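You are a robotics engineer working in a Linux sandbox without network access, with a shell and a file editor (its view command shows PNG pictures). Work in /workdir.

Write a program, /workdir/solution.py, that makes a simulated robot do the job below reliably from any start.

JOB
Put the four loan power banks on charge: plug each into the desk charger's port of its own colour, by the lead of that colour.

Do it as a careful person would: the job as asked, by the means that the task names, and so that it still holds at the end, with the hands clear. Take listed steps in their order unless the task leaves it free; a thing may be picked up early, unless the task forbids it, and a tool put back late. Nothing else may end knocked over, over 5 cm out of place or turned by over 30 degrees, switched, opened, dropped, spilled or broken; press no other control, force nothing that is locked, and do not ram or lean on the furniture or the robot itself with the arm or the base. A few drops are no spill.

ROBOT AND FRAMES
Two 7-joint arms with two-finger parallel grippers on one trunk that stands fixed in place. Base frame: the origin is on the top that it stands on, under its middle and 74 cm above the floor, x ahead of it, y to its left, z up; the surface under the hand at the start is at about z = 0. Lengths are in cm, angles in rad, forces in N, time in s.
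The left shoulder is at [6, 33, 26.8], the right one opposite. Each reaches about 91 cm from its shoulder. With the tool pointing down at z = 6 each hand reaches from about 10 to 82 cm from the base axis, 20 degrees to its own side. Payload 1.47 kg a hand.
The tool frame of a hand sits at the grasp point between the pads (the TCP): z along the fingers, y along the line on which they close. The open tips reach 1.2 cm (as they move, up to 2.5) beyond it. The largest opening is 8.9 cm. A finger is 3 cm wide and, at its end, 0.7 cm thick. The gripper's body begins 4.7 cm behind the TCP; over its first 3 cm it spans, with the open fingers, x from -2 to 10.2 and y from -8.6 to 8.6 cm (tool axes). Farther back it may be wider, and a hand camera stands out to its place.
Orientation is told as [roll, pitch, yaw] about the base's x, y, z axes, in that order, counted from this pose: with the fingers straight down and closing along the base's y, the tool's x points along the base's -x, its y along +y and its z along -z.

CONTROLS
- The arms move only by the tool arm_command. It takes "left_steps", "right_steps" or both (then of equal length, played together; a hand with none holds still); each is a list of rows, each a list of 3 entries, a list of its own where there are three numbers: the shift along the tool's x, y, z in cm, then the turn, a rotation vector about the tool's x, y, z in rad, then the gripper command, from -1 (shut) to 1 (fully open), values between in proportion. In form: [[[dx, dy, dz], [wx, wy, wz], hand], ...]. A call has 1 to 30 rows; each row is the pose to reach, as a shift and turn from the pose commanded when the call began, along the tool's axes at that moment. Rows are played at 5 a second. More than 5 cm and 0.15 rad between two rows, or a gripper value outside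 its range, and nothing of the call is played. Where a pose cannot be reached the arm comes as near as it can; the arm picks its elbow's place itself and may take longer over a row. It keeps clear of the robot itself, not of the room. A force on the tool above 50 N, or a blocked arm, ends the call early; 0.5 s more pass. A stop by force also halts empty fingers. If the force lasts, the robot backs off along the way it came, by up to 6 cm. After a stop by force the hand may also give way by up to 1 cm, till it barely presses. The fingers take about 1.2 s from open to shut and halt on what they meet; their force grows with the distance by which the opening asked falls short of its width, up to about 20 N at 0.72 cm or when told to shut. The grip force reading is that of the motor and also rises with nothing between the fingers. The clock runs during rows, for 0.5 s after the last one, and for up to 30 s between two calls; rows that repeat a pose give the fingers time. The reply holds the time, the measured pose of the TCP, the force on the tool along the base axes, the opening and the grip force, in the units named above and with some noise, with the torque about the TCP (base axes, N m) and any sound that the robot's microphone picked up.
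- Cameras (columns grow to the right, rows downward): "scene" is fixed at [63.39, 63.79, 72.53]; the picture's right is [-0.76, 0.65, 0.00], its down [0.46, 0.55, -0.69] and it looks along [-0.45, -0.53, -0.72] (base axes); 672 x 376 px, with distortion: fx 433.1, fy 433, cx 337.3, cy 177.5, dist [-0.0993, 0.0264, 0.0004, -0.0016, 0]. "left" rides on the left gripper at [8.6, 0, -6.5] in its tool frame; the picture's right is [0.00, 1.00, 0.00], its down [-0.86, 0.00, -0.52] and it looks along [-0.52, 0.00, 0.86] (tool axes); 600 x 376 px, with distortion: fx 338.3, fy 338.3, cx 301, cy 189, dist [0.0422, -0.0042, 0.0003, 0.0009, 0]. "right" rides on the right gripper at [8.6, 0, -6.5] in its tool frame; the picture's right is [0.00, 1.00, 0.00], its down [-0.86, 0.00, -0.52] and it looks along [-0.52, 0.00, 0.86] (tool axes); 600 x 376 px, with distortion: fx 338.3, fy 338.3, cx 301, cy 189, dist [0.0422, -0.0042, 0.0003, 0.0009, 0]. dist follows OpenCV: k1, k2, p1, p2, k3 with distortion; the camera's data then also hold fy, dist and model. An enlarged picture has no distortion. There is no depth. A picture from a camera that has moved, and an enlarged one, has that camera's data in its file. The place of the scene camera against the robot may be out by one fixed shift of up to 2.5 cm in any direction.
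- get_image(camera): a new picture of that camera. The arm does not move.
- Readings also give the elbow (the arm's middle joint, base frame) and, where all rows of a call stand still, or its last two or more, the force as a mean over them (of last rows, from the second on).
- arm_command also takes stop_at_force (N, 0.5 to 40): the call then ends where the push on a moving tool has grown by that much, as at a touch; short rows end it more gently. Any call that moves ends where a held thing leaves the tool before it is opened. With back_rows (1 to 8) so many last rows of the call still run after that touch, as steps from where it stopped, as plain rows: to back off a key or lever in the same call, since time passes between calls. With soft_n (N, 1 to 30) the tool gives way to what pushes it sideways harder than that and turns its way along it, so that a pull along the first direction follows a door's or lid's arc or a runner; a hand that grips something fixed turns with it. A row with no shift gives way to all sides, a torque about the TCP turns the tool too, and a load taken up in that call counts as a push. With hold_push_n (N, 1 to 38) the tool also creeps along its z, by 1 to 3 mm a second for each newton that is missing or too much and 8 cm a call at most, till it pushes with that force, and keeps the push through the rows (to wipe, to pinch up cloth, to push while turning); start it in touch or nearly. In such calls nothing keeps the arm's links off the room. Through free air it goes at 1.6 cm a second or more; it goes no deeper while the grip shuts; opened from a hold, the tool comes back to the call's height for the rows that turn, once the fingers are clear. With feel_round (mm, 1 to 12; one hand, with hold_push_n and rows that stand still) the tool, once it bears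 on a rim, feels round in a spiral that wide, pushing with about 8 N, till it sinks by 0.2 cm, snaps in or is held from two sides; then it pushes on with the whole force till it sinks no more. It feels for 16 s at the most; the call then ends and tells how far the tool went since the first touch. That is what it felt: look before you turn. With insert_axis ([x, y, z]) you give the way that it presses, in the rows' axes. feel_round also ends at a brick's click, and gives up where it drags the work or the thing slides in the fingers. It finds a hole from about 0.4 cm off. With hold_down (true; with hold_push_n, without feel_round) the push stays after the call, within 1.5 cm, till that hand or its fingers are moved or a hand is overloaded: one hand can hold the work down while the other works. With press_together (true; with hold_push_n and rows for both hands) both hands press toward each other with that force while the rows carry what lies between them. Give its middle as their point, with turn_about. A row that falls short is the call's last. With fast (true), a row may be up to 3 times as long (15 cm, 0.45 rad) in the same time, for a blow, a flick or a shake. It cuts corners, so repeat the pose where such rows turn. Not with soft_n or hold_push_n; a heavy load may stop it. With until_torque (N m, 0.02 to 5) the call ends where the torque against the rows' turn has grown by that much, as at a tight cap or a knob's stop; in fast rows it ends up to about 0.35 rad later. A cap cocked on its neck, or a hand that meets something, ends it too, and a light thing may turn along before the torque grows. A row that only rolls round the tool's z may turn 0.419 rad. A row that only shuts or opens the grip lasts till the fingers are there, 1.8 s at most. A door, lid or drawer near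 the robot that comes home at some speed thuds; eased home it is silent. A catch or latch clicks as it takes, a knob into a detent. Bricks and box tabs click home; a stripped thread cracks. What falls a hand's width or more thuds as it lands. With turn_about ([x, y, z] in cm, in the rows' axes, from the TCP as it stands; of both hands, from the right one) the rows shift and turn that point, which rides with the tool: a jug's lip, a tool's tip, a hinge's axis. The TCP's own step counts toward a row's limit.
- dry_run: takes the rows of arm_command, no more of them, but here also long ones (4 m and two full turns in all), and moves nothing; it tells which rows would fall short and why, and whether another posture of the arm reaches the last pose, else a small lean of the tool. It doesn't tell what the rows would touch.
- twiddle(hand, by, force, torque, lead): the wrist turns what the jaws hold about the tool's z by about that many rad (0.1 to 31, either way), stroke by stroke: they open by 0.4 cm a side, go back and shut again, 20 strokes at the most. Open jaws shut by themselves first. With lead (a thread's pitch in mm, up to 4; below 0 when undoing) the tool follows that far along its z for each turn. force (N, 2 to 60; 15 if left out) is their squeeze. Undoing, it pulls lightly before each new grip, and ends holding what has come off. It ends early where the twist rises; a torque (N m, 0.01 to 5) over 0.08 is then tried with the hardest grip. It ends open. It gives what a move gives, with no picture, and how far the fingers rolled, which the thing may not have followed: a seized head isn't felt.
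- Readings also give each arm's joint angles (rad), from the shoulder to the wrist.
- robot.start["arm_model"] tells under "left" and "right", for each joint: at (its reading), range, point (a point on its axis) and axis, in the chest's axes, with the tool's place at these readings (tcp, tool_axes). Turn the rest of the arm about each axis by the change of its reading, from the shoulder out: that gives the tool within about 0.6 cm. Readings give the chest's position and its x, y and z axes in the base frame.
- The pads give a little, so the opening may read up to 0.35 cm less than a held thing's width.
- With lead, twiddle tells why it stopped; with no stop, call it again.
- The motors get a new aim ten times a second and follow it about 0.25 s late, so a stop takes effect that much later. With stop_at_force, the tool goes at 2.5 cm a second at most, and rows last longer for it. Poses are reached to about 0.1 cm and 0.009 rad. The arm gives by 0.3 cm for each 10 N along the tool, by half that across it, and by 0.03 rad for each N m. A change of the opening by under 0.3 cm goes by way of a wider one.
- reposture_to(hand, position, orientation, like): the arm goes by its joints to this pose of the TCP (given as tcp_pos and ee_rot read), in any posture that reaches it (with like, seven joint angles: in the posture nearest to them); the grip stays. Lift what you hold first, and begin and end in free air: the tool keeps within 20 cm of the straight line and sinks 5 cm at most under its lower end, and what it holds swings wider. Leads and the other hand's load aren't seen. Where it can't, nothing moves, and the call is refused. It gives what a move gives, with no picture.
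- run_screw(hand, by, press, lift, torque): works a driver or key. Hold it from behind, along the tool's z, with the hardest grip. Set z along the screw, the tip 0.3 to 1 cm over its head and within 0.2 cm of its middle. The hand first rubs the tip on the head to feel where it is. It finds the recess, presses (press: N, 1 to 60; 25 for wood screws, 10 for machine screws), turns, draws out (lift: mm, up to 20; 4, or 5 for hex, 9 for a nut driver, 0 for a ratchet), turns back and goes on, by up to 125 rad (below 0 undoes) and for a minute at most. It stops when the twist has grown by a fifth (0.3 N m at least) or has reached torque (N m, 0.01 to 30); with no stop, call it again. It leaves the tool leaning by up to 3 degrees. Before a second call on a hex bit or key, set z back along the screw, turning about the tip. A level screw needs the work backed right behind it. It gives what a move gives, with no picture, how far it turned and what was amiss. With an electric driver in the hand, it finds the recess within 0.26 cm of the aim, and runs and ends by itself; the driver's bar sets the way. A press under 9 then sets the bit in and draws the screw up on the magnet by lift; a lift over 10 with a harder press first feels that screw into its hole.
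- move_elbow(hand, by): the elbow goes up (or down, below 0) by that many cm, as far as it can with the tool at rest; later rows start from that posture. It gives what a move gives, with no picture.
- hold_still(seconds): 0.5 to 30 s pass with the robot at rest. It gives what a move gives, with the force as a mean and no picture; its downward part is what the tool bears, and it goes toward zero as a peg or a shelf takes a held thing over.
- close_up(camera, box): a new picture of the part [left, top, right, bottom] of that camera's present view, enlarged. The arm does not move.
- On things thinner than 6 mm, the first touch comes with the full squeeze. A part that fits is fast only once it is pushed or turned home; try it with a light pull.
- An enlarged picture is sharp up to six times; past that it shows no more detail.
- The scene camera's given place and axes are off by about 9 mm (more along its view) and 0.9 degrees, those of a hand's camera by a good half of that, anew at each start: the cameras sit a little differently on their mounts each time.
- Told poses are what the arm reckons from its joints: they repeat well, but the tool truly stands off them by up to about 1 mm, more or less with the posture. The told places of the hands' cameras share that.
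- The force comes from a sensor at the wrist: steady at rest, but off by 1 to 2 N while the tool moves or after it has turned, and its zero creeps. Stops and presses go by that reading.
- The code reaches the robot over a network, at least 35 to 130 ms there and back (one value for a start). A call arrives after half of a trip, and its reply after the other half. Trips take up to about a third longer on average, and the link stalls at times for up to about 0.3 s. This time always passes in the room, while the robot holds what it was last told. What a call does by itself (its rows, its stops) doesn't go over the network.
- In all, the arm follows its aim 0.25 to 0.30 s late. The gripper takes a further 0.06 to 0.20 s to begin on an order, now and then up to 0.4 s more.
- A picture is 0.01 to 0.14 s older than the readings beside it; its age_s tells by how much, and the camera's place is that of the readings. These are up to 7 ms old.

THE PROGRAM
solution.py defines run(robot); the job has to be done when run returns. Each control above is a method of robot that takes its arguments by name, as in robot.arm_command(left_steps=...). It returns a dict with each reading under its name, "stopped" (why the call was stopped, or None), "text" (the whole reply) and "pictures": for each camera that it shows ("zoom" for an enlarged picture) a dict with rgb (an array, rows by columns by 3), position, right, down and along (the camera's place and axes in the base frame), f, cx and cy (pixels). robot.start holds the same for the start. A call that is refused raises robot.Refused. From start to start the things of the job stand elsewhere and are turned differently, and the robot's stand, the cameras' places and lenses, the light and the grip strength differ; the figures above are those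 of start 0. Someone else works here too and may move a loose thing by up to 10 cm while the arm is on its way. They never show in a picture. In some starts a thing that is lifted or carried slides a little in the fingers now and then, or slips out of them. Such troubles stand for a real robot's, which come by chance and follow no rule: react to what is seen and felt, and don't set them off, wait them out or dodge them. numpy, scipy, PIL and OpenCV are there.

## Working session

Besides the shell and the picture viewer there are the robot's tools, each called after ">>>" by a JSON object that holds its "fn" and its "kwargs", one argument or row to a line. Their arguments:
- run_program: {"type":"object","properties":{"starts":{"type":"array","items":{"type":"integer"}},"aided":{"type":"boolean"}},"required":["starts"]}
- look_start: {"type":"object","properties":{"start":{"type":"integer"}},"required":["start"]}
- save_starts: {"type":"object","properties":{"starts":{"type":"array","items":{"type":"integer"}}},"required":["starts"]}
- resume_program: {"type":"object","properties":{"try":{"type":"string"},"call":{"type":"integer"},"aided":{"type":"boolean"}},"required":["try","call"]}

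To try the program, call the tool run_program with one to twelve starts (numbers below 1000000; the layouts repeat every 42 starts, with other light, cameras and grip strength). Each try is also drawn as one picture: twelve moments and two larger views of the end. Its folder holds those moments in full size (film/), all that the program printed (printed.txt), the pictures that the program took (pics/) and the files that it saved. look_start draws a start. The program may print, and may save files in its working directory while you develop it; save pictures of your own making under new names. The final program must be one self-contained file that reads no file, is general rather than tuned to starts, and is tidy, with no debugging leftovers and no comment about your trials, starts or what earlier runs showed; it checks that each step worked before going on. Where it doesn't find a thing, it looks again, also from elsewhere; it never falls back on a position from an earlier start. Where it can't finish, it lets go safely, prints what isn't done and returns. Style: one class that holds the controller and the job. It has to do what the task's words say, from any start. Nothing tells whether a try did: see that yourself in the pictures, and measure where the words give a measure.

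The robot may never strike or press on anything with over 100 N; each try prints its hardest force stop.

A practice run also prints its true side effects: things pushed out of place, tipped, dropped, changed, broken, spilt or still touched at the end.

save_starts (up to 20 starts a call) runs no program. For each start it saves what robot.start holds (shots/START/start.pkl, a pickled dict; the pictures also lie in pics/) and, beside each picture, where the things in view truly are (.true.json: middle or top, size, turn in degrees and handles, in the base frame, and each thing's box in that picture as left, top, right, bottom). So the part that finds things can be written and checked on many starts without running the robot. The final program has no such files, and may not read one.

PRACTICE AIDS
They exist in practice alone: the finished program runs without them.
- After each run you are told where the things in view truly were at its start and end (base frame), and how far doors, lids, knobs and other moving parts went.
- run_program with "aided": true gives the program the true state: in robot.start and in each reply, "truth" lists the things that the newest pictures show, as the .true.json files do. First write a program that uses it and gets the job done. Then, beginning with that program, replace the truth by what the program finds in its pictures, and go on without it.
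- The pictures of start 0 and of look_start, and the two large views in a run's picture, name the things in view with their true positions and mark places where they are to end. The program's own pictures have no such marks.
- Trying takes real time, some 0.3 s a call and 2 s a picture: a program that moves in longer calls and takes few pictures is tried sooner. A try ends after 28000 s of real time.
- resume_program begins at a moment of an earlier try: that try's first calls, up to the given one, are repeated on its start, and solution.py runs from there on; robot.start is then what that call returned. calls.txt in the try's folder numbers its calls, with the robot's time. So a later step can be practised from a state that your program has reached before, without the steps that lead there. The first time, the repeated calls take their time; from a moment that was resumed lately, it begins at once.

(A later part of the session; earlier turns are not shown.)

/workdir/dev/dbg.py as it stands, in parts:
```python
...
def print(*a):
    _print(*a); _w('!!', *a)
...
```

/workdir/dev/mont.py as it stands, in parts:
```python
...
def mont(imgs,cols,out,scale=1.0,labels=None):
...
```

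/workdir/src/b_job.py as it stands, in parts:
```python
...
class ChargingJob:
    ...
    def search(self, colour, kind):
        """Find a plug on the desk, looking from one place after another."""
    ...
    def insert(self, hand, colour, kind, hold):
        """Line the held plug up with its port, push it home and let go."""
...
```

```bash
cd /workdir && cat dev/build.sh dev/dbg.py dev/mont.py; cat runs/013_start0/notes.txt
```

```text
#!/bin/bash
cd /workdir
if [ "$1" = final ]; then cat src/a_vision.py src/b_job.py | grep -v '#DBG' > solution.py
else cat src/a_vision.py src/b_job.py dev/dbg.py $1 > solution.py; fi
python3 -c "import ast;ast.parse(open('solution.py').read())"

# ---- development wrapper
import pickle as _pk, time as _tm, traceback as _tb
np.set_printoptions(precision=3, suppress=True, linewidth=200)
_L = dict(n=0, t=0, notes=[], calls=[], f=None)
_print = print
def print(*a):
    _print(*a); _w('!!', *a)
def _w(*a):
    if _L['f'] is None: _L['f'] = open('notes.txt', 'w')
    _print(f"[{_L['n']} {_L['t']:.0f}s]", *[round(float(x), 3) if isinstance(x, (float, np.floating)) else x for x in a], file=_L['f'], flush=True)
def note(*a, view=None, **k):
    _w(*a)
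    if view is not None:
        _L['notes'].append(dict(n=getattr(view, 'n', None), args=a, origin=view.origin, axes=view.axes, focal=view.focal, centre=view.centre, dist=view.dist, white=view.white, **k))
_mv = make_view
def make_view(picture, mount, white):
    v = _mv(picture, mount, white); v.n = picture.get('n', 0); v.white = white
    return v
class _Rob:
    def __init__(s, r): s._r = r; s.start = r.start; s.Refused = r.Refused
    def __getattr__(s, name):
        def call(**k):
            t = _tm.time(); r = getattr(s._r, name)(**k); _L['n'] += 1; _L['t'] = r.get('time_s', _L['t'])
            pics = {}
            for c, p in r.get('pictures', {}).items():
                p['n'] = _L['n']; pics[c] = dict(p, rgb=cv2.imencode('.jpg', p['rgb'][..., ::-1], [1, 97, cv2.IMWRITE_JPEG_SAMPLING_FACTOR, cv2.IMWRITE_JPEG_SAMPLING_FACTOR_444])[1])
            _L['calls'].append((name, k, dict(r, pictures=pics), _tm.time() - t))
            if r.get('heard') and r['heard'] != 'snap': _w('HEARD', r['heard'])
            if r.get('stopped') and 'as much as was asked' not in r['stopped']: _w('STOP', r['stopped'])
            return r
        return call
def run(robot):
    t = _tm.time(); c = _tm.process_time()
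    try:
        job = ChargingJob(_Rob(robot))
        if 'tweak' in globals(): tweak(job)
        job.run()
        _print('seated', len(job.seated), 'real %.0f cpu %.0f' % (_tm.time() - t, _tm.process_time() - c))
    except Exception:
        print(_tb.format_exc())
    finally:
        _pk.dump(dict(notes=_L['notes'], calls=_L['calls']), open('log.pkl', 'wb'))
import sys,cv2,numpy as np
def mont(imgs,cols,out,scale=1.0,labels=None):
    h=max(i.shape[0] for i in imgs); w=max(i.shape[1] for i in imgs)
    rows=(len(imgs)+cols-1)//cols
    M=np.zeros((rows*h,cols*w,3),np.uint8)
    for k,i in enumerate(imgs):
        i=i.copy()
        if labels: cv2.putText(i,str(labels[k]),(4,18),0,0.6,(255,255,255),2)
        M[k//cols*h:k//cols*h+i.shape[0],k%cols*w:k%cols*w+i.shape[1]]=i
    if scale!=1: M=cv2.resize(M,None,fx=scale,fy=scale,interpolation=cv2.INTER_AREA if scale<1 else cv2.INTER_CUBIC)
    cv2.imwrite(out,M)
if __name__=='__main__':
    out,cols,scale=sys.argv[1],int(sys.argv[2]),float(sys.argv[3])
    fs=sys.argv[4:]
    mont([cv2.imread(f) for f in fs],cols,out,scale,[ (f.split('/')[-3] if f.count('/')>=2 else '')[-12:]+' '+f.split('/')[-1][:-4] for f in fs])
[11 13s] calibrated right [-0.151 -0.199  0.805 -0.006  0.004  0.001] [42.396 -0.07   4.11   0.     0.     0.001] [ 0.04  -0.083]
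[16 18s] recognise [('w', 0, 0.018), ('w', 1, 0.07), ('s', 0, 0.063), ('s', 1, 0.073), ('w', 0, 0.057), ('w', 1, 0.109), ('s', 0, 0.092), ('s', 1, 0.097)]
[16 18s] spot yellow [38.56  -8.801  0.5  ] wide [38.624 -8.809  0.45   0.     0.    -1.049] 0.018
[17 18s] recognise [('w', 0, 0.079), ('w', 1, 0.063), ('s', 0, 0.025), ('s', 1, 0.058), ('w', 0, 0.111), ('w', 1, 0.099), ('s', 0, 0.085), ('s', 1, 0.098)]
[17 18s] spot yellow [ 33.76  -12.401   0.5  ] small [ 33.802 -12.458   0.4     0.      0.     -0.977] 0.025
[18 18s] recognise [('w', 0, 0.009), ('w', 1, 0.059), ('s', 0, 0.064), ('s', 1, 0.072), ('w', 0, 0.051), ('w', 1, 0.101), ('s', 0, 0.108), ('s', 1, 0.117)]
[18 18s] spot green [ 35.08  -38.561   0.5  ] wide [ 35.221 -38.449   0.45    0.      0.      0.077] 0.009
[19 18s] recognise [('w', 0, 0.075), ('w', 1, 0.06), ('s', 0, 0.017), ('s', 1, 0.042), ('w', 0, 0.122), ('w', 1, 0.097), ('s', 0, 0.079), ('s', 1, 0.095)]
[19 18s] spot green [ 35.8   -44.441   0.5  ] small [ 35.793 -44.42    0.4     0.      0.      0.073] 0.017
[30 34s] calibrated left [0.232 0.319 0.633 0.01  0.    0.002] [42.475  0.038  4.252  0.     0.     0.003] [ 0.012 -0.055]
[35 38s] recognise [('w', 0, 0.016), ('w', 1, 0.076), ('s', 0, 0.069), ('s', 1, 0.081), ('w', 0, 0.057), ('w', 1, 0.106), ('s', 0, 0.106), ('s', 1, 0.125)]
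[35 38s] spot red [23.44  15.342  0.5  ] wide [23.544 15.438  0.45   0.     0.     1.565] 0.016
[36 38s] recognise [('w', 0, 0.074), ('w', 1, 0.063), ('s', 0, 0.016), ('s', 1, 0.069), ('w', 0, 0.102), ('w', 1, 0.101), ('s', 0, 0.059), ('s', 1, 0.1)]
[36 38s] spot red [29.56  15.702  0.5  ] small [29.557 15.845  0.4    0.     0.     1.566] 0.016
[37 38s] recognise [('w', 0, 0.016), ('w', 1, 0.082), ('s', 0, 0.065), ('s', 1, 0.069), ('w', 0, 0.052), ('w', 1, 0.092), ('s', 0, 0.094), ('s', 1, 0.093)]
[37 38s] spot yellow [38.68  -8.778  0.5  ] wide [38.742 -8.811  0.45   0.     0.    -1.055] 0.016
[38 38s] recognise [('w', 0, 0.081), ('w', 1, 0.049), ('s', 0, 0.021), ('s', 1, 0.067), ('w', 0, 0.106), ('w', 1, 0.072), ('s', 0, 0.074), ('s', 1, 0.095)]
[38 38s] spot yellow [ 33.88  -12.498   0.5  ] small [ 33.871 -12.504   0.4     0.      0.     -1.005] 0.021
[39 38s] recognise [('w', 0, 0.015), ('w', 1, 0.06), ('s', 0, 0.063), ('s', 1, 0.072), ('w', 0, 0.055), ('w', 1, 0.112), ('s', 0, 0.106), ('s', 1, 0.115)]
[39 38s] spot blue [36.16  40.182  0.5  ] wide [36.26  40.219  0.45   0.     0.    -0.053] 0.015
[40 38s] recognise [('w', 0, 0.08), ('w', 1, 0.035), ('s', 0, 0.026), ('s', 1, 0.056), ('w', 0, 0.116), ('w', 1, 0.082), ('s', 0, 0.083), ('s', 1, 0.104)]
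[40 38s] spot blue [35.92  34.182  0.5  ] small [36.066 34.26   0.4    0.     0.    -0.037] 0.026
[43 40s] recognise [('w', 0, 0.015), ('w', 1, 0.076), ('s', 0, 0.072), ('s', 1, 0.081), ('w', 0, 0.056), ('w', 1, 0.106), ('s', 0, 0.108), ('s', 1, 0.122)]
[43 40s] spot red [23.56  15.212  0.5  ] wide [23.538 15.44   0.45   0.     0.     1.566] 0.015
[44 40s] grip red wide left 1.566 True
[48 46s] inspect red wide [23.543 15.522  0.544 -0.034 -0.018  1.562] 0.014
[48 46s] inspect red wide [23.543 15.522  0.544 -0.034 -0.018  1.562] 0.014
[51 51s] picked left [ 0.023  0.008 -0.024  0.     0.002 -0.003] 1.61
[53 55s] hold red wide [ 0.831 -0.019 -2.209  0.034] [ 0.085 -0.019 -0.034  0.052] 0.018
[55 57s] port match 0.935 [0.01 0.02]
[55 57s] port red wide [-0.    0.01  0.02  0.    0.    0.  ]
[57 62s] probe (0, 0) 0.841 
[58 65s] press 18 1.311 snap [-1.1, -0.1, -0.6]
[58 65s] seated red wide left [ 0.111 -0.059 -0.054]
[63 71s] recognise [('w', 0, 0.074), ('w', 1, 0.066), ('s', 0, 0.019), ('s', 1, 0.072), ('w', 0, 0.106), ('w', 1, 0.105), ('s', 0, 0.074), ('s', 1, 0.095)]
[63 71s] spot red [29.56  15.754  0.5  ] small [29.609 15.813  0.4    0.     0.     1.583] 0.019
[64 71s] grip red small left 1.583 True
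[68 76s] inspect red small [29.558 15.875  0.392 -0.02   0.016  1.586] 0.011
[68 76s] inspect red small [29.558 15.875  0.392 -0.02   0.016  1.586] 0.011
[71 82s] picked left [ 0.029 -0.075  0.02  -0.002  0.002  0.003] 1.27
[73 85s] hold red small [ 1.065  0.022 -2.248  0.118] [ 0.135  0.022 -0.001  0.102] 0.019
[75 87s] port match 0.968 [0.03 0.02]
[75 87s] port red small [-0.    0.03  0.02  0.    0.    0.  ]
[77 91s] probe (0, 0) 0.674 
[78 94s] press 18 1.077 snap [-14.9, -0.4, 7.4]
[78 94s] seated red small left [ 0.378 -0.011 -0.273]
[84 102s] recognise [('w', 0, 0.019), ('w', 1, 0.07), ('s', 0, 0.062), ('s', 1, 0.073), ('w', 0, 0.057), ('w', 1, 0.113), ('s', 0, 0.098), ('s', 1, 0.101)]
[84 102s] spot yellow [38.56  -8.798  0.5  ] wide [38.623 -8.817  0.45   0.     0.    -1.062] 0.019
[84 102s] slide out
[92 117s] recognise [('w', 0, 0.022), ('w', 1, 0.073), ('s', 0, 0.063), ('s', 1, 0.076), ('w', 0, 0.057), ('w', 1, 0.109), ('s', 0, 0.099), ('s', 1, 0.092)]
[92 117s] spot yellow [37.6   -8.881  0.5  ] wide [37.689 -8.97   0.45   0.     0.    -1.202] 0.022
[93 117s] grip yellow wide right -1.202 True
[97 122s] inspect yellow wide [37.742 -8.947  0.337  0.006  0.009 -1.199] 0.01
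[97 122s] inspect yellow wide [37.742 -8.947  0.337  0.006  0.009 -1.199] 0.01
[100 127s] picked right [-0.02  -0.042  0.    -0.005  0.005  0.002] 1.61
[102 131s] hold yellow wide [ 0.928 -0.02  -2.527 -0.019] [ 0.198 -0.02  -0.248 -0.028] 0.009
[104 132s] port match 0.887 [0.03 0.01]
[104 132s] port yellow wide [-0.    0.03  0.01  0.    0.    0.  ]
[106 138s] probe (0, 0) 1.062 
[107 140s] press 18 1.596 snap [-11.6, -2.5, 2.8]
[107 140s] seated yellow wide right [ 0.397 -0.032 -0.388]
[112 147s] recognise [('w', 0, 0.084), ('w', 1, 0.069), ('s', 0, 0.023), ('s', 1, 0.068), ('w', 0, 0.108), ('w', 1, 0.097), ('s', 0, 0.081), ('s', 1, 0.088)]
[112 147s] spot yellow [ 33.88  -12.312   0.5  ] small [ 33.866 -12.338   0.4     0.      0.     -1.376] 0.023
[113 147s] grip yellow small right -1.376 True
[117 152s] inspect yellow small [ 33.875 -12.344   0.266  -0.053   0.008  -1.377] 0.013
[117 152s] inspect yellow small [ 33.875 -12.344   0.266  -0.053   0.008  -1.377] 0.013
[120 158s] picked right [ 0.069  0.01  -0.02  -0.004  0.002 -0.005] 1.25
[122 163s] hold yellow small [ 1.407  0.039 -2.897 -0.067] [ 0.555  0.039 -0.564 -0.075] 0.01
[122 163s] !! small yellow plug: it sits badly in the fingers
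[122 163s] lay down 0.746 [30.477 17.403  2.62   0.     0.     0.   ] 0.0
[130 178s] recognise [('w', 0, 0.075), ('w', 1, 0.072), ('s', 0, 0.03), ('s', 1, 0.082), ('w', 0, 0.099), ('w', 1, 0.089), ('s', 0, 0.091), ('s', 1, 0.091)]
[130 178s] spot yellow [32.92  15.013  0.5  ] small [33.017 15.466  0.4    0.     0.     1.251] 0.03
[131 178s] grip yellow small left 1.251 True
[135 184s] inspect yellow small [32.98  15.637  0.368  0.21  -0.271  1.255] 0.058
[135 184s] inspect yellow small [32.98  15.637  0.368  0.21  -0.271  1.255] 0.058
[138 189s] picked left [ 0.004 -0.079  0.23   0.004  0.002  0.002] 1.25
[140 192s] hold yellow small [ 1.263 -0.006 -2.478  0.151] [ 0.334 -0.006  0.003  0.422] 0.014
[142 194s] port match 0.967 [0.02 0.01]
[142 194s] port yellow small [-0.    0.02  0.01  0.    0.    0.  ]
[144 199s] probe (0, 0) 0.917 
[145 201s] press 18 1.452 snap [-18.2, -0.1, 3.1]
[145 201s] seated yellow small left [ 0.752 -0.038 -0.327]
[151 210s] recognise [('w', 0, 0.008), ('w', 1, 0.059), ('s', 0, 0.065), ('s', 1, 0.073), ('w', 0, 0.05), ('w', 1, 0.112), ('s', 0, 0.102), ('s', 1, 0.113)]
[151 210s] spot green [ 35.08  -38.536   0.5  ] wide [ 35.205 -38.442   0.45    0.      0.      0.076] 0.008
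[152 210s] grip green wide right 0.076 True
[156 214s] inspect green wide [ 35.175 -38.392   0.391  -0.025   0.01    0.073] 0.008
[156 214s] inspect green wide [ 35.175 -38.392   0.391  -0.025   0.01    0.073] 0.008
[159 219s] picked right [ 0.043 -0.023 -0.02   0.002  0.002  0.004] 1.61
[161 225s] hold green wide [ 0.991  0.034 -2.446  0.007] [ 0.278  0.034 -0.238 -0.003] 0.015
[163 226s] port match 0.9 [-0.01 -0.02]
[163 226s] port green wide [ 0.   -0.01 -0.02  0.    0.    0.  ]
[165 232s] probe (0, 0) 1.041 
[166 235s] press 18 1.536 snap [-13.6, -2.3, 4.7]
[166 235s] seated green wide right [ 0.337  0.067 -0.274]
[171 241s] recognise [('w', 0, 0.086), ('w', 1, 0.069), ('s', 0, 0.02), ('s', 1, 0.066), ('w', 0, 0.101), ('w', 1, 0.084), ('s', 0, 0.074), ('s', 1, 0.099)]
[171 241s] spot green [ 31.48  -33.325   0.5  ] small [ 31.43  -33.133   0.4     0.      0.     -1.456] 0.02
[172 241s] grip green small right -1.456 True
[176 246s] inspect green small [ 31.415 -33.147   0.243  -0.196   0.032  -1.463] 0.024
[176 246s] inspect green small [ 31.415 -33.147   0.243  -0.196   0.032  -1.463] 0.024
[179 252s] picked right [-0.033  0.032  0.    -0.002 -0.004  0.002] 1.27
[181 256s] hold green small [ 1.141 -0.007 -2.664 -0.005] [ 0.265 -0.007 -0.284 -0.037] 0.011
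[181 256s] !! small green plug: it sits badly in the fingers
[181 256s] lay down 0.375 [ 33.421 -23.565   2.62    0.      0.      0.001] 0.0
[188 266s] recognise [('w', 0, 0.083), ('w', 1, 0.067), ('s', 0, 0.018), ('s', 1, 0.069), ('w', 0, 0.112), ('w', 1, 0.095), ('s', 0, 0.062), ('s', 1, 0.081)]
[188 266s] spot green [ 33.76  -24.308   0.5  ] small [ 33.783 -24.299   0.4     0.      0.     -0.941] 0.018
[189 266s] grip green small right -0.941 True
[193 271s] inspect green small [ 33.792 -24.26    0.309  -0.028   0.011  -0.941] 0.017
[193 271s] inspect green small [ 33.792 -24.26    0.309  -0.028   0.011  -0.941] 0.017
[196 276s] picked right [-0.031 -0.046  0.02   0.     0.002 -0.   ] 1.27
[198 279s] hold green small [ 1.312  0.041 -2.669  0.024] [ 0.477  0.041 -0.34   0.012] 0.011
[198 279s] !! small green plug: it sits badly in the fingers
[198 279s] lay down 0.375 [ 33.504 -23.576   2.62    0.      0.      0.   ] 0.0
[205 289s] recognise [('w', 0, 0.083), ('w', 1, 0.067), ('s', 0, 0.018), ('s', 1, 0.068), ('w', 0, 0.112), ('w', 1, 0.095), ('s', 0, 0.079), ('s', 1, 0.081)]
[205 289s] spot green [ 33.76 -24.39   0.5 ] small [ 33.91  -24.465   0.4     0.      0.     -0.914] 0.018
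[206 289s] grip green small right -0.914 True
[210 294s] inspect green small [ 33.941 -24.438   0.287  -0.027   0.038  -0.908] 0.016
[210 294s] inspect green small [ 33.941 -24.438   0.287  -0.027   0.038  -0.908] 0.016
[213 299s] picked right [-0.057 -0.012  0.07  -0.002  0.     0.001] 1.27
[215 302s] hold green small [ 1.383  0.022 -2.802  0.041] [ 0.507  0.022 -0.4    0.003] 0.01
[215 302s] !! small green plug: it sits badly in the fingers
[215 302s] lay down 0.375 [ 33.407 -23.574   2.62    0.      0.      0.001] 0.0
[222 311s] recognise [('w', 0, 0.082), ('w', 1, 0.069), ('s', 0, 0.018), ('s', 1, 0.072), ('w', 0, 0.112), ('w', 1, 0.087), ('s', 0, 0.063), ('s', 1, 0.086)]
[222 311s] spot green [ 34.    -24.092   0.5  ] small [ 34.109 -24.124   0.4     0.      0.     -0.828] 0.018
[223 311s] grip green small right -0.828 True
[227 316s] inspect green small [ 34.129 -24.07    0.271  -0.007   0.033  -0.822] 0.014
[227 316s] inspect green small [ 34.129 -24.07    0.271  -0.007   0.033  -0.822] 0.014
[230 321s] picked right [-0.021  0.028 -0.06   0.002  0.    -0.002] 1.27
[232 324s] hold green small [ 1.086  0.028 -2.411  0.073] [ 0.201  0.028 -0.122  0.04 ] 0.015
[234 325s] port match 0.971 [ 0.02 -0.06]
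[234 325s] port green small [-0.    0.02 -0.06  0.    0.    0.  ]
[236 330s] probe (0, 0) 0.662 
[237 332s] press 18 1.044 snap [-12.7, 0.5, 5.6]
[237 332s] seated green small right [ 0.345  0.008 -0.215]
[243 341s] recognise [('w', 0, 0.014), ('w', 1, 0.059), ('s', 0, 0.063), ('s', 1, 0.072), ('w', 0, 0.055), ('w', 1, 0.112), ('s', 0, 0.103), ('s', 1, 0.111)]
[243 341s] spot blue [36.16  40.243  0.5  ] wide [36.27  40.253  0.45   0.     0.    -0.054] 0.014
[244 341s] grip blue wide left -0.054 True
[248 345s] inspect blue wide [36.378 40.287  0.433  0.019  0.009 -0.051] 0.016
[248 345s] inspect blue wide [36.378 40.287  0.433  0.019  0.009 -0.051] 0.016
[251 350s] picked left [ 0.011 -0.015  0.027  0.002  0.     0.002] 1.61
[254 358s] hold blue wide [ 1.042  0.005 -2.552 -0.053] [ 0.304  0.005 -0.325 -0.062] 0.011
[254 358s] !! wide blue plug: it sits badly in the fingers
[254 358s] lay down 0.541 [33.171 -8.069  2.65   0.     0.     0.002] 0.0
[262 372s] recognise [('w', 0, 0.032), ('w', 1, 0.075), ('s', 0, 0.063), ('s', 1, 0.074), ('w', 0, 0.068), ('w', 1, 0.106), ('s', 0, 0.1), ('s', 1, 0.108)]
[262 372s] spot blue [34.    -8.415  0.5  ] wide [34.012 -8.309  0.45   0.     0.    -1.097] 0.032
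[263 372s] grip blue wide right -1.097 True
[267 377s] inspect blue wide [34.099 -8.344  0.324  0.033  0.029 -1.105] 0.012
[267 377s] inspect blue wide [34.099 -8.344  0.324  0.033  0.029 -1.105] 0.012
[270 382s] picked right [ 0.008 -0.016 -0.05  -0.002  0.004 -0.001] 1.61
[272 385s] hold blue wide [ 0.994  0.014 -2.513 -0.036] [ 0.253  0.014 -0.27  -0.065] 0.012
[274 386s] port match 0.94 [-0.01 -0.02]
[274 386s] port blue wide [ 0.   -0.01 -0.02  0.    0.    0.  ]
[276 392s] probe (0, 0) 1.118 
[277 394s] press 18 1.597 snap [-11.2, -1.1, 3.9]
[277 394s] seated blue wide right [ 0.398  0.033 -0.379]
[283 404s] recognise [('w', 0, 0.086), ('w', 1, 0.068), ('s', 0, 0.029), ('s', 1, 0.064), ('w', 0, 0.104), ('w', 1, 0.096), ('s', 0, 0.082), ('s', 1, 0.094)]
[283 404s] spot blue [35.8   25.115  0.5  ] small [35.835 25.286  0.4    0.     0.     1.29 ] 0.029
[284 404s] grip blue small left 1.29 True
[288 409s] inspect blue small [35.819 25.342  0.602 -0.05   0.178  1.307] 0.035
[288 409s] inspect blue small [35.819 25.342  0.602 -0.05   0.178  1.307] 0.035
[291 414s] picked left [-0.068  0.029  0.008 -0.002 -0.003  0.   ] 1.27
[293 421s] hold blue small [ 1.808 -0.035 -3.066  0.122] [ 0.975 -0.035 -0.855 -0.056] 0.017
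[293 421s] !! small blue plug: it sits badly in the fingers
[293 421s] lay down 0.375 [ 33.226 -14.482   2.62    0.      0.      0.003] 0.0
[301 434s] recognise [('w', 0, 0.08), ('w', 1, 0.065), ('s', 0, 0.039), ('s', 1, 0.073), ('w', 0, 0.103), ('w', 1, 0.094), ('s', 0, 0.082), ('s', 1, 0.099)]
[301 434s] spot blue [ 33.4   -14.716   0.5  ] small [ 33.931 -14.836   0.4     0.      0.     -0.2  ] 0.039
[302 434s] grip blue small right -0.2 True
[306 438s] inspect blue small [ 33.976 -14.722   0.247   0.29   -0.034  -0.217] 0.043
[306 438s] inspect blue small [ 33.976 -14.722   0.247   0.29   -0.034  -0.217] 0.043
[309 443s] picked right [0.014 0.039 0.25  0.002 0.    0.002] 1.27
[311 445s] hold blue small [ 1.7   -0.014 -3.128  0.037] [ 0.856 -0.014 -0.505  0.072] 0.011
[311 445s] !! small blue plug: it sits badly in the fingers
[311 445s] lay down 0.375 [ 33.601 -14.568   2.62    0.      0.      0.001] 0.0
[318 455s] recognise [('w', 0, 0.076), ('w', 1, 0.063), ('s', 0, 0.052), ('s', 1, 0.072), ('w', 0, 0.113), ('w', 1, 0.091), ('s', 0, 0.088), ('s', 1, 0.101)]
[318 455s] spot blue [ 34.48 -14.39   0.5 ] small [ 34.515 -14.334   0.4     0.      0.     -0.181] 0.052
[319 455s] grip blue small right -0.181 True
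[323 459s] inspect blue small [ 34.623 -14.259   0.227   0.404   0.08   -0.182] 0.039
[323 459s] inspect blue small [ 34.623 -14.259   0.227   0.404   0.08   -0.182] 0.039
[326 464s] picked right [ 0.083  0.055  0.27  -0.002  0.001 -0.   ] 1.25
[328 466s] hold blue small [ 1.756  0.026 -2.932 -0.168] [ 0.975  0.026 -0.269 -0.248] 0.029
[328 466s] !! small blue plug: it sits badly in the fingers
[328 466s] lay down 0.375 [ 33.402 -14.562   2.62    0.      0.      0.001] 0.0
[335 476s] recognise [('w', 0, 0.079), ('w', 1, 0.055), ('s', 0, 0.046), ('s', 1, 0.071), ('w', 0, 0.11), ('w', 1, 0.093), ('s', 0, 0.076), ('s', 1, 0.097)]
[335 476s] spot blue [ 34.48  -14.492   0.5  ] small [ 34.43  -14.351   0.4     0.      0.     -0.18 ] 0.046
[336 476s] grip blue small right -0.18 True
[340 479s] inspect blue small [ 34.479 -14.31    0.217   0.381   0.033  -0.184] 0.037
[340 479s] inspect blue small [ 34.479 -14.31    0.217   0.381   0.033  -0.184] 0.037
[343 484s] picked right [ 0.087  0.044  0.43   0.     0.    -0.001] 1.27
[345 486s] hold blue small [ 1.688  0.019 -3.116  0.129] [ 0.915  0.019 -0.283  0.096] 0.018
[345 486s] !! small blue plug: it sits badly in the fingers
[345 486s] lay down 0.375 [ 33.517 -14.55    2.62    0.      0.      0.001] 0.0
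[350 496s] !! not done: the small blue plug is not in its port
```

```bash
cd /workdir && sed -n 296,352p src/b_job.py; cat > dev/ov.py <<'E'
"""overlay viewer: ov.py run pattern [out] [cols] [scale] [first:last]"""
import sys,pickle,cv2,numpy as np,re
sys.path.insert(0,'/workdir/dev'); from mont import mont
from types import SimpleNamespace
G={}
exec(open('/workdir/src/a_vision.py').read()+open('/workdir/src/b_job.py').read(),G); G['note']=lambda *a,**k:None
np.set_printoptions(precision=3,suppress=True,linewidth=200)
def load(run):
    import glob
    d=glob.glob(f'/workdir/runs/{int(run):03d}_*')[0] if str(run).isdigit() else run
    return pickle.load(open(d+'/log.pkl','rb'))
def pic(L,n):
    p=list(L['calls'][n-1][2]['pictures'].values())[0]
    return cv2.imdecode(p['rgb'],1)
def view_of(L,N):
    im=pic(L,N['n']); rgb=im[...,::-1].astype(np.float32)
    return SimpleNamespace(rgb=rgb,size=np.array(rgb.shape[1::-1]),chroma=G['chroma'](cv2.GaussianBlur(rgb,(0,0),0.8))-np.float32(N['white']),origin=N['origin'],axes=N['axes'],focal=N['focal'],centre=N['centre'],dist=N['dist'],n=N['n'],white=N['white']),im
def draw_plug(im,v,pose,kind,col=(255,0,255)):
    for p in G['project'](v,G['placed'](pose,G['plug_outline'](v,pose,kind))): cv2.circle(im,tuple(np.round(p).astype(int).tolist()),1,col,-1)
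def overlay(L,N):
    v,im=view_of(L,N)
    if 'plug' in N: draw_plug(im,v,*N['plug'])
    for p in N.get('plugs',[]): draw_plug(im,v,*p)
    if 'points' in N:
        for p in G['project'](v,N['points']): cv2.circle(im,tuple(np.round(p).astype(int).tolist()),1,(255,255,0),-1)
    if 'port' in N:
        pose,kind=N['port']; m=G['PLUGS'][kind].mouth
        q=G['project'](v,G['placed'](pose,[(0,a*m[0],b*m[1]) for a,b in((1,1),(1,-1),(-1,-1),(-1,1))]))
        cv2.polylines(im,[np.round(q).astype(np.int32)],True,(255,0,255),1)
    return im
if __name__=='__main__':
    L=load(sys.argv[1]); pat=sys.argv[2]; a=sys.argv+[None]*5
    Ns=[N for N in L['notes'] if re.search(pat,f"{N['n']} "+' '.join(x for x in N['args'] if isinstance(x,str)))]
    if a[6]: Ns=eval(f'Ns[{a[6]}]')
    mont([overlay(L,N) for N in Ns],int(a[4] or 3),a[3] or '/workdir/v/ov.png',float(a[5] or 0.8),[f"{N['n']} "+' '.join(x for x in N['args'] if isinstance(x,str)) for N in Ns])
    print(len(Ns))
E
python3 dev/ov.py 13 hold v/ov.png 4 0.75
```

```text
            rows, columns = np.nonzero(self.lead_mask(view, colour))
            self.cords[colour] = on_level(view, np.c_[columns, rows], 0.3) if len(rows) else np.empty((0, 3))
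        return view

    def plugs_in_sight(self, hand, view, colour):
        """The plugs of a lead in an overview, each made sure of in an enlarged picture."""
        cell, found = 0.12, []
        top, places = desk_map(view, self.lead_mask(view, colour), (4, view.origin[1] - 45),
                               (75, view.origin[1] + 45), cell, 0.5)
        for spot in thick_spots(top, places, cell):
            if len(found) == sum((colour, kind) not in self.seated for kind in PLUGS):
                return
            close = self.zoom(hand, spot + CORNERS * [3.2, 3.2, 0])
            plug = recognise_plug(close, self.lead_mask(close, colour), spot)
            note("spot", colour, spot, plug.kind, plug.pose, plug.misfit, view=close, plug=(plug.pose, plug.kind))  #DBG
            if plug.misfit < 0.06 and all(np.linalg.norm(plug.pose[:2] - place) > 1 for place in found):
                found.append(plug.pose[:2])
                yield plug

    def search(self, colour, kind):
        """Find a plug on the desk, looking from one place after another."""
        expected = self.last_seen.get((colour, kind), self.port(colour, kind))
        sides = sorted(SIDE, key=lambda hand: SIDE[hand] * (self.rack[1] - expected[1]))
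        for (x, y), hand in product(((-6, 20), (-13, 7), (1, 33)), sides):
            view = self.overview(hand, placed(self.rack, [x, y * SIDE[hand], 0]))
            for plug in self.plugs_in_sight(hand, view, colour):
                self.last_seen[colour, plug.kind] = plug.pose[:3]
                if plug.kind == kind:
                    return plug
        raise RuntimeError("it is nowhere in sight")

    def inspect(self, hand, colour, plug, yaw):
        """Measure a lying plug's full pose from two sides; the hand ends above it."""
        above = at_height(grip_pose(plug.pose, plug.kind, yaw), TRAVEL_HEIGHT)
        beside = min((np.r_[placed(above, [1.5, aside, 0]), above[3:]] for aside in (-5, 5)),
                     key=lambda pose: self.strain(hand, pose))
        sights = []
        for pose in (beside, above) if np.isfinite(self.strain(hand, beside)) else (above,):
            self.travel(hand, pose, 4.0)
            view = self.zoom(hand, plug_corners(plug.pose, plug.kind, 1.3))
            sights.append((view, distance_field(self.lead_mask(view, colour))))
        pose, misfit = fit_outline(sights, plug.kind, np.array, plug.pose, np.array([1, 1, 0.5, 0.1, 0.2, 1]))
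        for view, _ in sights:  #DBG
            note("inspect", colour, plug.kind, pose, misfit, view=view, plug=(pose, plug.kind))  #DBG
        if misfit > 0.06:
            raise RuntimeError("it does not lie as it was seen")
        return SimpleNamespace(kind=plug.kind, pose=pose, misfit=misfit)

    # ------------------------------------------------------------ planning

    def rack_distance(self, points):
        """Level distance from the rack of the nearest of these points."""
        local = within(self.rack, points).reshape(-1, 3)[:, :2]
        low, high = np.transpose(RACK_BOX[:2])
        return np.linalg.norm(local - np.clip(local, low, high), axis=1).min()

    def cramped(self, plug):
16
```

View /workdir/v/ov.png

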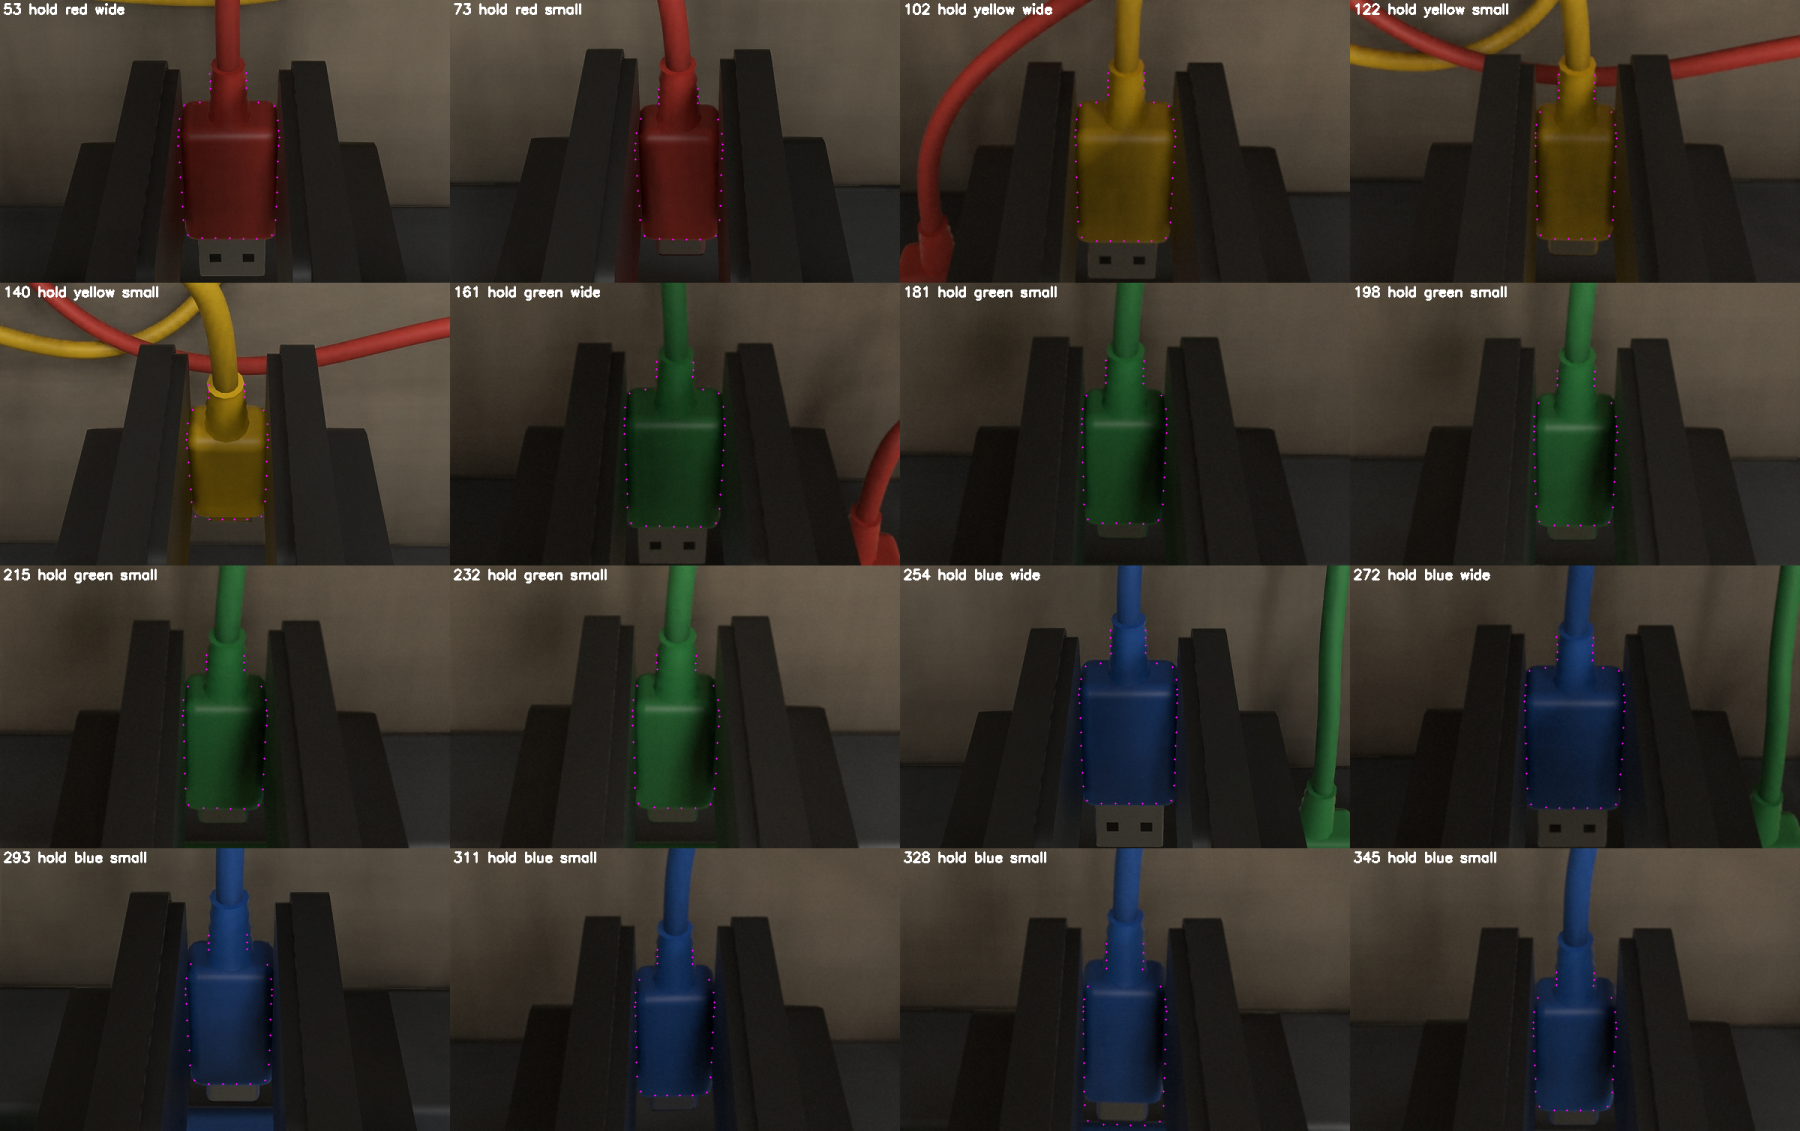

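```bash
cd /workdir && cat > dev/cl.py <<'E'
import sys; sys.path.insert(0,'/workdir/dev')
from ov import *
L=load(sys.argv[1])
for rg in sys.argv[2:]:
    a,b=map(int,rg.split('-'))
    for n in range(a,b+1):
        name,k,r,t=L['calls'][n-1]
        h='left' if 'left_steps' in k or k.get('camera')=='left' or k.get('hand')=='left' else 'right'
        if name=='arm_command':
            print(n,h,len(k[h+'_steps']),np.array(k[h+'_steps'][-1][0]),{a:b for a,b in k.items() if 'steps' not in a},r['time_s'],r[h+'_tcp_pos'],r[h+'_ee_rot'],r[h+'_force'],r[h+'_ft_torque'],r[h+'_opening'],r.get('heard',''),(r['stopped'] or '')[:60],'%.1fs'%t)
        else: print(n,name,{a:b for a,b in k.items() if 'steps' not in a},'%.1fs'%t)
    print()
E
python3 dev/cl.py 13 50-60 76-80 99-109 143-147 274-279
```

```text
50 left 7 [ 0.008 -0.005  1.408] {'stop_at_force': 4} 49.9 [23.56, 14.78, 2.72] [0.0, 0.002, 1.567] [0.0, -0.2, 0.1] [0.03, 0.01, -0.01] 2.68   1.7s
51 left 2 [0. 0. 0.] {} 51.3 [23.56, 14.78, 2.72] [0.0, 0.002, 1.559] [0.1, -0.1, 0.3] [0.02, 0.02, -0.01] 1.61   2.2s
52 left 16 [ 12.926 -13.546  -3.696] {} 55.3 [37.01, 1.66, 6.43] [-0.002, 0.019, -0.002] [-1.3, -0.8, -3.0] [0.16, -0.2, -0.09] 1.61   11.2s
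53 close_up {'camera': 'left', 'box': [182, 197, 403, 335]} 1.3s
54 left 3 [-1.138  0.04  -0.015] {} 56.7 [38.11, 1.7, 6.41] [0.001, -0.033, 0.007] [-1.4, -1.0, -3.3] [0.18, -0.24, -0.08] 1.61   3.0s
55 close_up {'camera': 'left', 'box': [245, 310, 345, 372]} 1.0s
56 left 2 [-0.603  0.023 -0.006] {} 57.8 [38.75, 1.77, 6.5] [0.003, -0.033, 0.007] [-1.6, -0.7, -3.0] [0.14, -0.27, -0.09] 1.61   2.1s
57 left 19 [-2.138 -0.007  0.086] {'stop_at_force': 12} 61.7 [39.92, 1.72, 6.38] [0.002, -0.028, -0.005] [0.9, -1.6, -3.2] [0.0, 0.16, -0.04] 1.61  stopped in row 16 (left hand): the force on the tool changed 7.7s
58 left 11 [-1.439 -0.001  0.048] {'stop_at_force': 18} 64.6 [40.41, 1.69, 6.41] [0.009, -0.019, -0.005] [-1.1, -0.1, -0.6] [0.0, 0.04, 0.02] 1.61 snap stopped in row 11 (left hand): the force on the tool changed 5.0s
59 left 2 [0. 0. 0.] {} 66.2 [40.4, 1.69, 6.4] [0.009, -0.019, -0.005] [-0.2, 0.2, -0.1] [-0.02, -0.03, 0.0] 2.39   1.1s
60 left 5 [ 0.131  0.001 -4.549] {} 67.8 [40.15, 1.63, 10.98] [0.009, -0.019, -0.005] [0.0, -0.2, 0.1] [0.03, -0.01, 0.01] 2.39   1.1s

76 left 2 [-0.583  0.029  0.062] {} 87.8 [38.85, 23.5, 6.37] [0.002, -0.119, 0.004] [-1.5, -0.8, -3.3] [0.12, -0.29, -0.07] 1.27   2.2s
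77 left 15 [-1.637  0.01   0.192] {'stop_at_force': 12} 91.4 [39.89, 23.52, 6.26] [0.003, -0.108, 0.002] [0.3, -0.1, -0.3] [-0.01, -0.01, 0.0] 1.27  stopped in row 15 (left hand): the force on the tool changed 6.9s
78 left 9 [-1.098 -0.     0.13 ] {'stop_at_force': 18} 93.8 [40.33, 23.52, 6.14] [0.007, -0.091, -0.002] [-14.9, -0.4, 7.4] [0.0, 0.17, 0.0] 1.25 snap  4.2s
79 left 2 [0. 0. 0.] {} 95.4 [40.32, 23.52, 6.14] [0.007, -0.091, -0.002] [0.0, -0.2, 0.0] [0.02, -0.01, 0.0] 2.08   1.9s
80 left 5 [-0.055  0.    -4.648] {} 97.1 [40.52, 23.44, 10.89] [0.002, -0.11, -0.002] [0.2, -0.3, 0.0] [0.02, 0.02, -0.01] 2.08   0.9s

99 right 7 [0.014 0.012 1.394] {'stop_at_force': 4} 125.6 [37.44, -8.28, 2.62] [-0.002, -0.003, -1.197] [-0.3, 0.0, 0.0] [0.0, -0.04, 0.0] 2.73   1.5s
100 right 2 [0. 0. 0.] {} 127.0 [37.45, -8.29, 2.62] [-0.005, 0.005, -1.197] [-0.2, 0.0, 0.2] [0.0, -0.04, 0.0] 1.61   1.7s
101 right 15 [12.596  4.233 -3.763] {} 130.7 [36.79, 5.02, 6.44] [0.002, -0.007, -0.004] [-0.4, 0.3, 0.1] [-0.04, -0.04, 0.03] 1.61   10.2s
102 close_up {'camera': 'right', 'box': [197, 217, 419, 356]} 1.5s
103 right 3 [-1.237  0.024 -0.244] {} 132.1 [38.09, 5.04, 6.7] [0.004, 0.018, -0.002] [-0.5, 0.3, 0.1] [-0.04, -0.04, 0.02] 1.61   3.5s
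104 close_up {'camera': 'right', 'box': [256, 313, 356, 376]} 0.8s
105 right 2 [-0.591  0.033 -0.007] {} 133.1 [38.66, 5.07, 6.69] [0.004, 0.018, -0.002] [-0.6, 0.2, 0.1] [-0.04, -0.05, 0.03] 1.61   2.2s
106 right 19 [-2.15   0.004 -0.033] {'stop_at_force': 12} 137.7 [40.11, 5.05, 6.46] [-0.003, 0.033, 0.005] [-0.7, 0.0, 0.0] [0.0, 0.03, 0.01] 1.61  stopped in row 19 (right hand): the force on the tool change 12.4s
107 right 10 [-1.217  0.    -0.023] {'stop_at_force': 18} 140.3 [40.68, 5.07, 6.3] [-0.011, 0.047, 0.007] [-11.6, -2.5, 2.8] [-0.06, 0.2, -0.07] 1.61 snap  6.5s
108 right 2 [0. 0. 0.] {} 142.0 [40.69, 5.07, 6.3] [-0.011, 0.047, 0.007] [0.0, -0.1, 0.2] [0.01, 0.0, -0.01] 2.39   1.5s
109 right 4 [ 0.235  0.001 -4.329] {} 143.4 [41.27, 5.08, 10.83] [-0.001, 0.03, 0.007] [0.1, -0.1, 0.0] [0.01, 0.01, 0.0] 2.39   1.0s

143 left 2 [-0.586  0.027  0.093] {} 195.1 [38.57, 14.54, 6.51] [0.002, -0.148, 0.005] [-1.4, -0.8, -2.6] [0.12, -0.27, -0.06] 1.27   1.9s
144 left 15 [-1.631  0.003  0.243] {'stop_at_force': 12} 198.7 [39.86, 14.53, 6.39] [0.0, -0.14, 0.0] [-9.4, 0.3, 1.8] [0.02, 0.11, 0.01] 1.25   9.7s
145 left 9 [-1.068 -0.     0.163] {'stop_at_force': 18} 201.1 [40.42, 14.52, 6.23] [0.004, -0.129, -0.003] [-18.2, -0.1, 3.1] [-0.08, 0.26, -0.01] 1.25 snap  5.2s
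146 left 2 [0. 0. 0.] {} 203.0 [40.42, 14.53, 6.22] [0.002, -0.129, -0.003] [0.1, 0.2, 0.1] [-0.04, 0.02, 0.0] 2.08   2.9s
147 left 5 [-0.107  0.    -4.514] {} 204.6 [40.7, 14.5, 10.97] [-0.002, -0.148, 0.005] [0.0, 0.2, 0.2] [-0.02, 0.01, 0.0] 2.08   1.5s

274 close_up {'camera': 'right', 'box': [256, 313, 356, 376]} 0.9s
275 right 2 [-0.618 -0.015  0.011] {} 387.5 [38.68, -5.25, 6.63] [-0.001, 0.033, 0.001] [-0.3, 0.4, 0.3] [-0.03, -0.02, 0.01] 1.61   2.4s
276 right 19 [-2.139  0.016 -0.077] {'stop_at_force': 12} 392.1 [40.15, -5.18, 6.42] [-0.009, 0.049, 0.005] [-0.8, -0.1, 0.3] [-0.01, -0.02, -0.01] 1.61  stopped in row 19 (right hand): the force on the tool change 7.4s
277 right 9 [-1.161 -0.    -0.041] {'stop_at_force': 18} 394.5 [40.66, -5.14, 6.28] [-0.012, 0.061, 0.01] [-11.2, -1.1, 3.9] [-0.04, 0.17, -0.03] 1.61 snap  4.3s
278 right 2 [0. 0. 0.] {} 396.4 [40.67, -5.14, 6.28] [-0.012, 0.061, 0.01] [0.2, -0.1, 0.0] [0.01, 0.02, 0.0] 2.39   2.0s
279 right 4 [ 0.266 -0.    -4.357] {} 397.8 [41.2, -5.15, 10.74] [-0.008, 0.047, 0.009] [0.1, -0.1, 0.1] [0.01, 0.03, 0.0] 2.39   1.2s
```

```bash
cd /workdir && python3 dev/ov.py 13 "inspect" v/ov.png 6 0.55
```

```text
32
```

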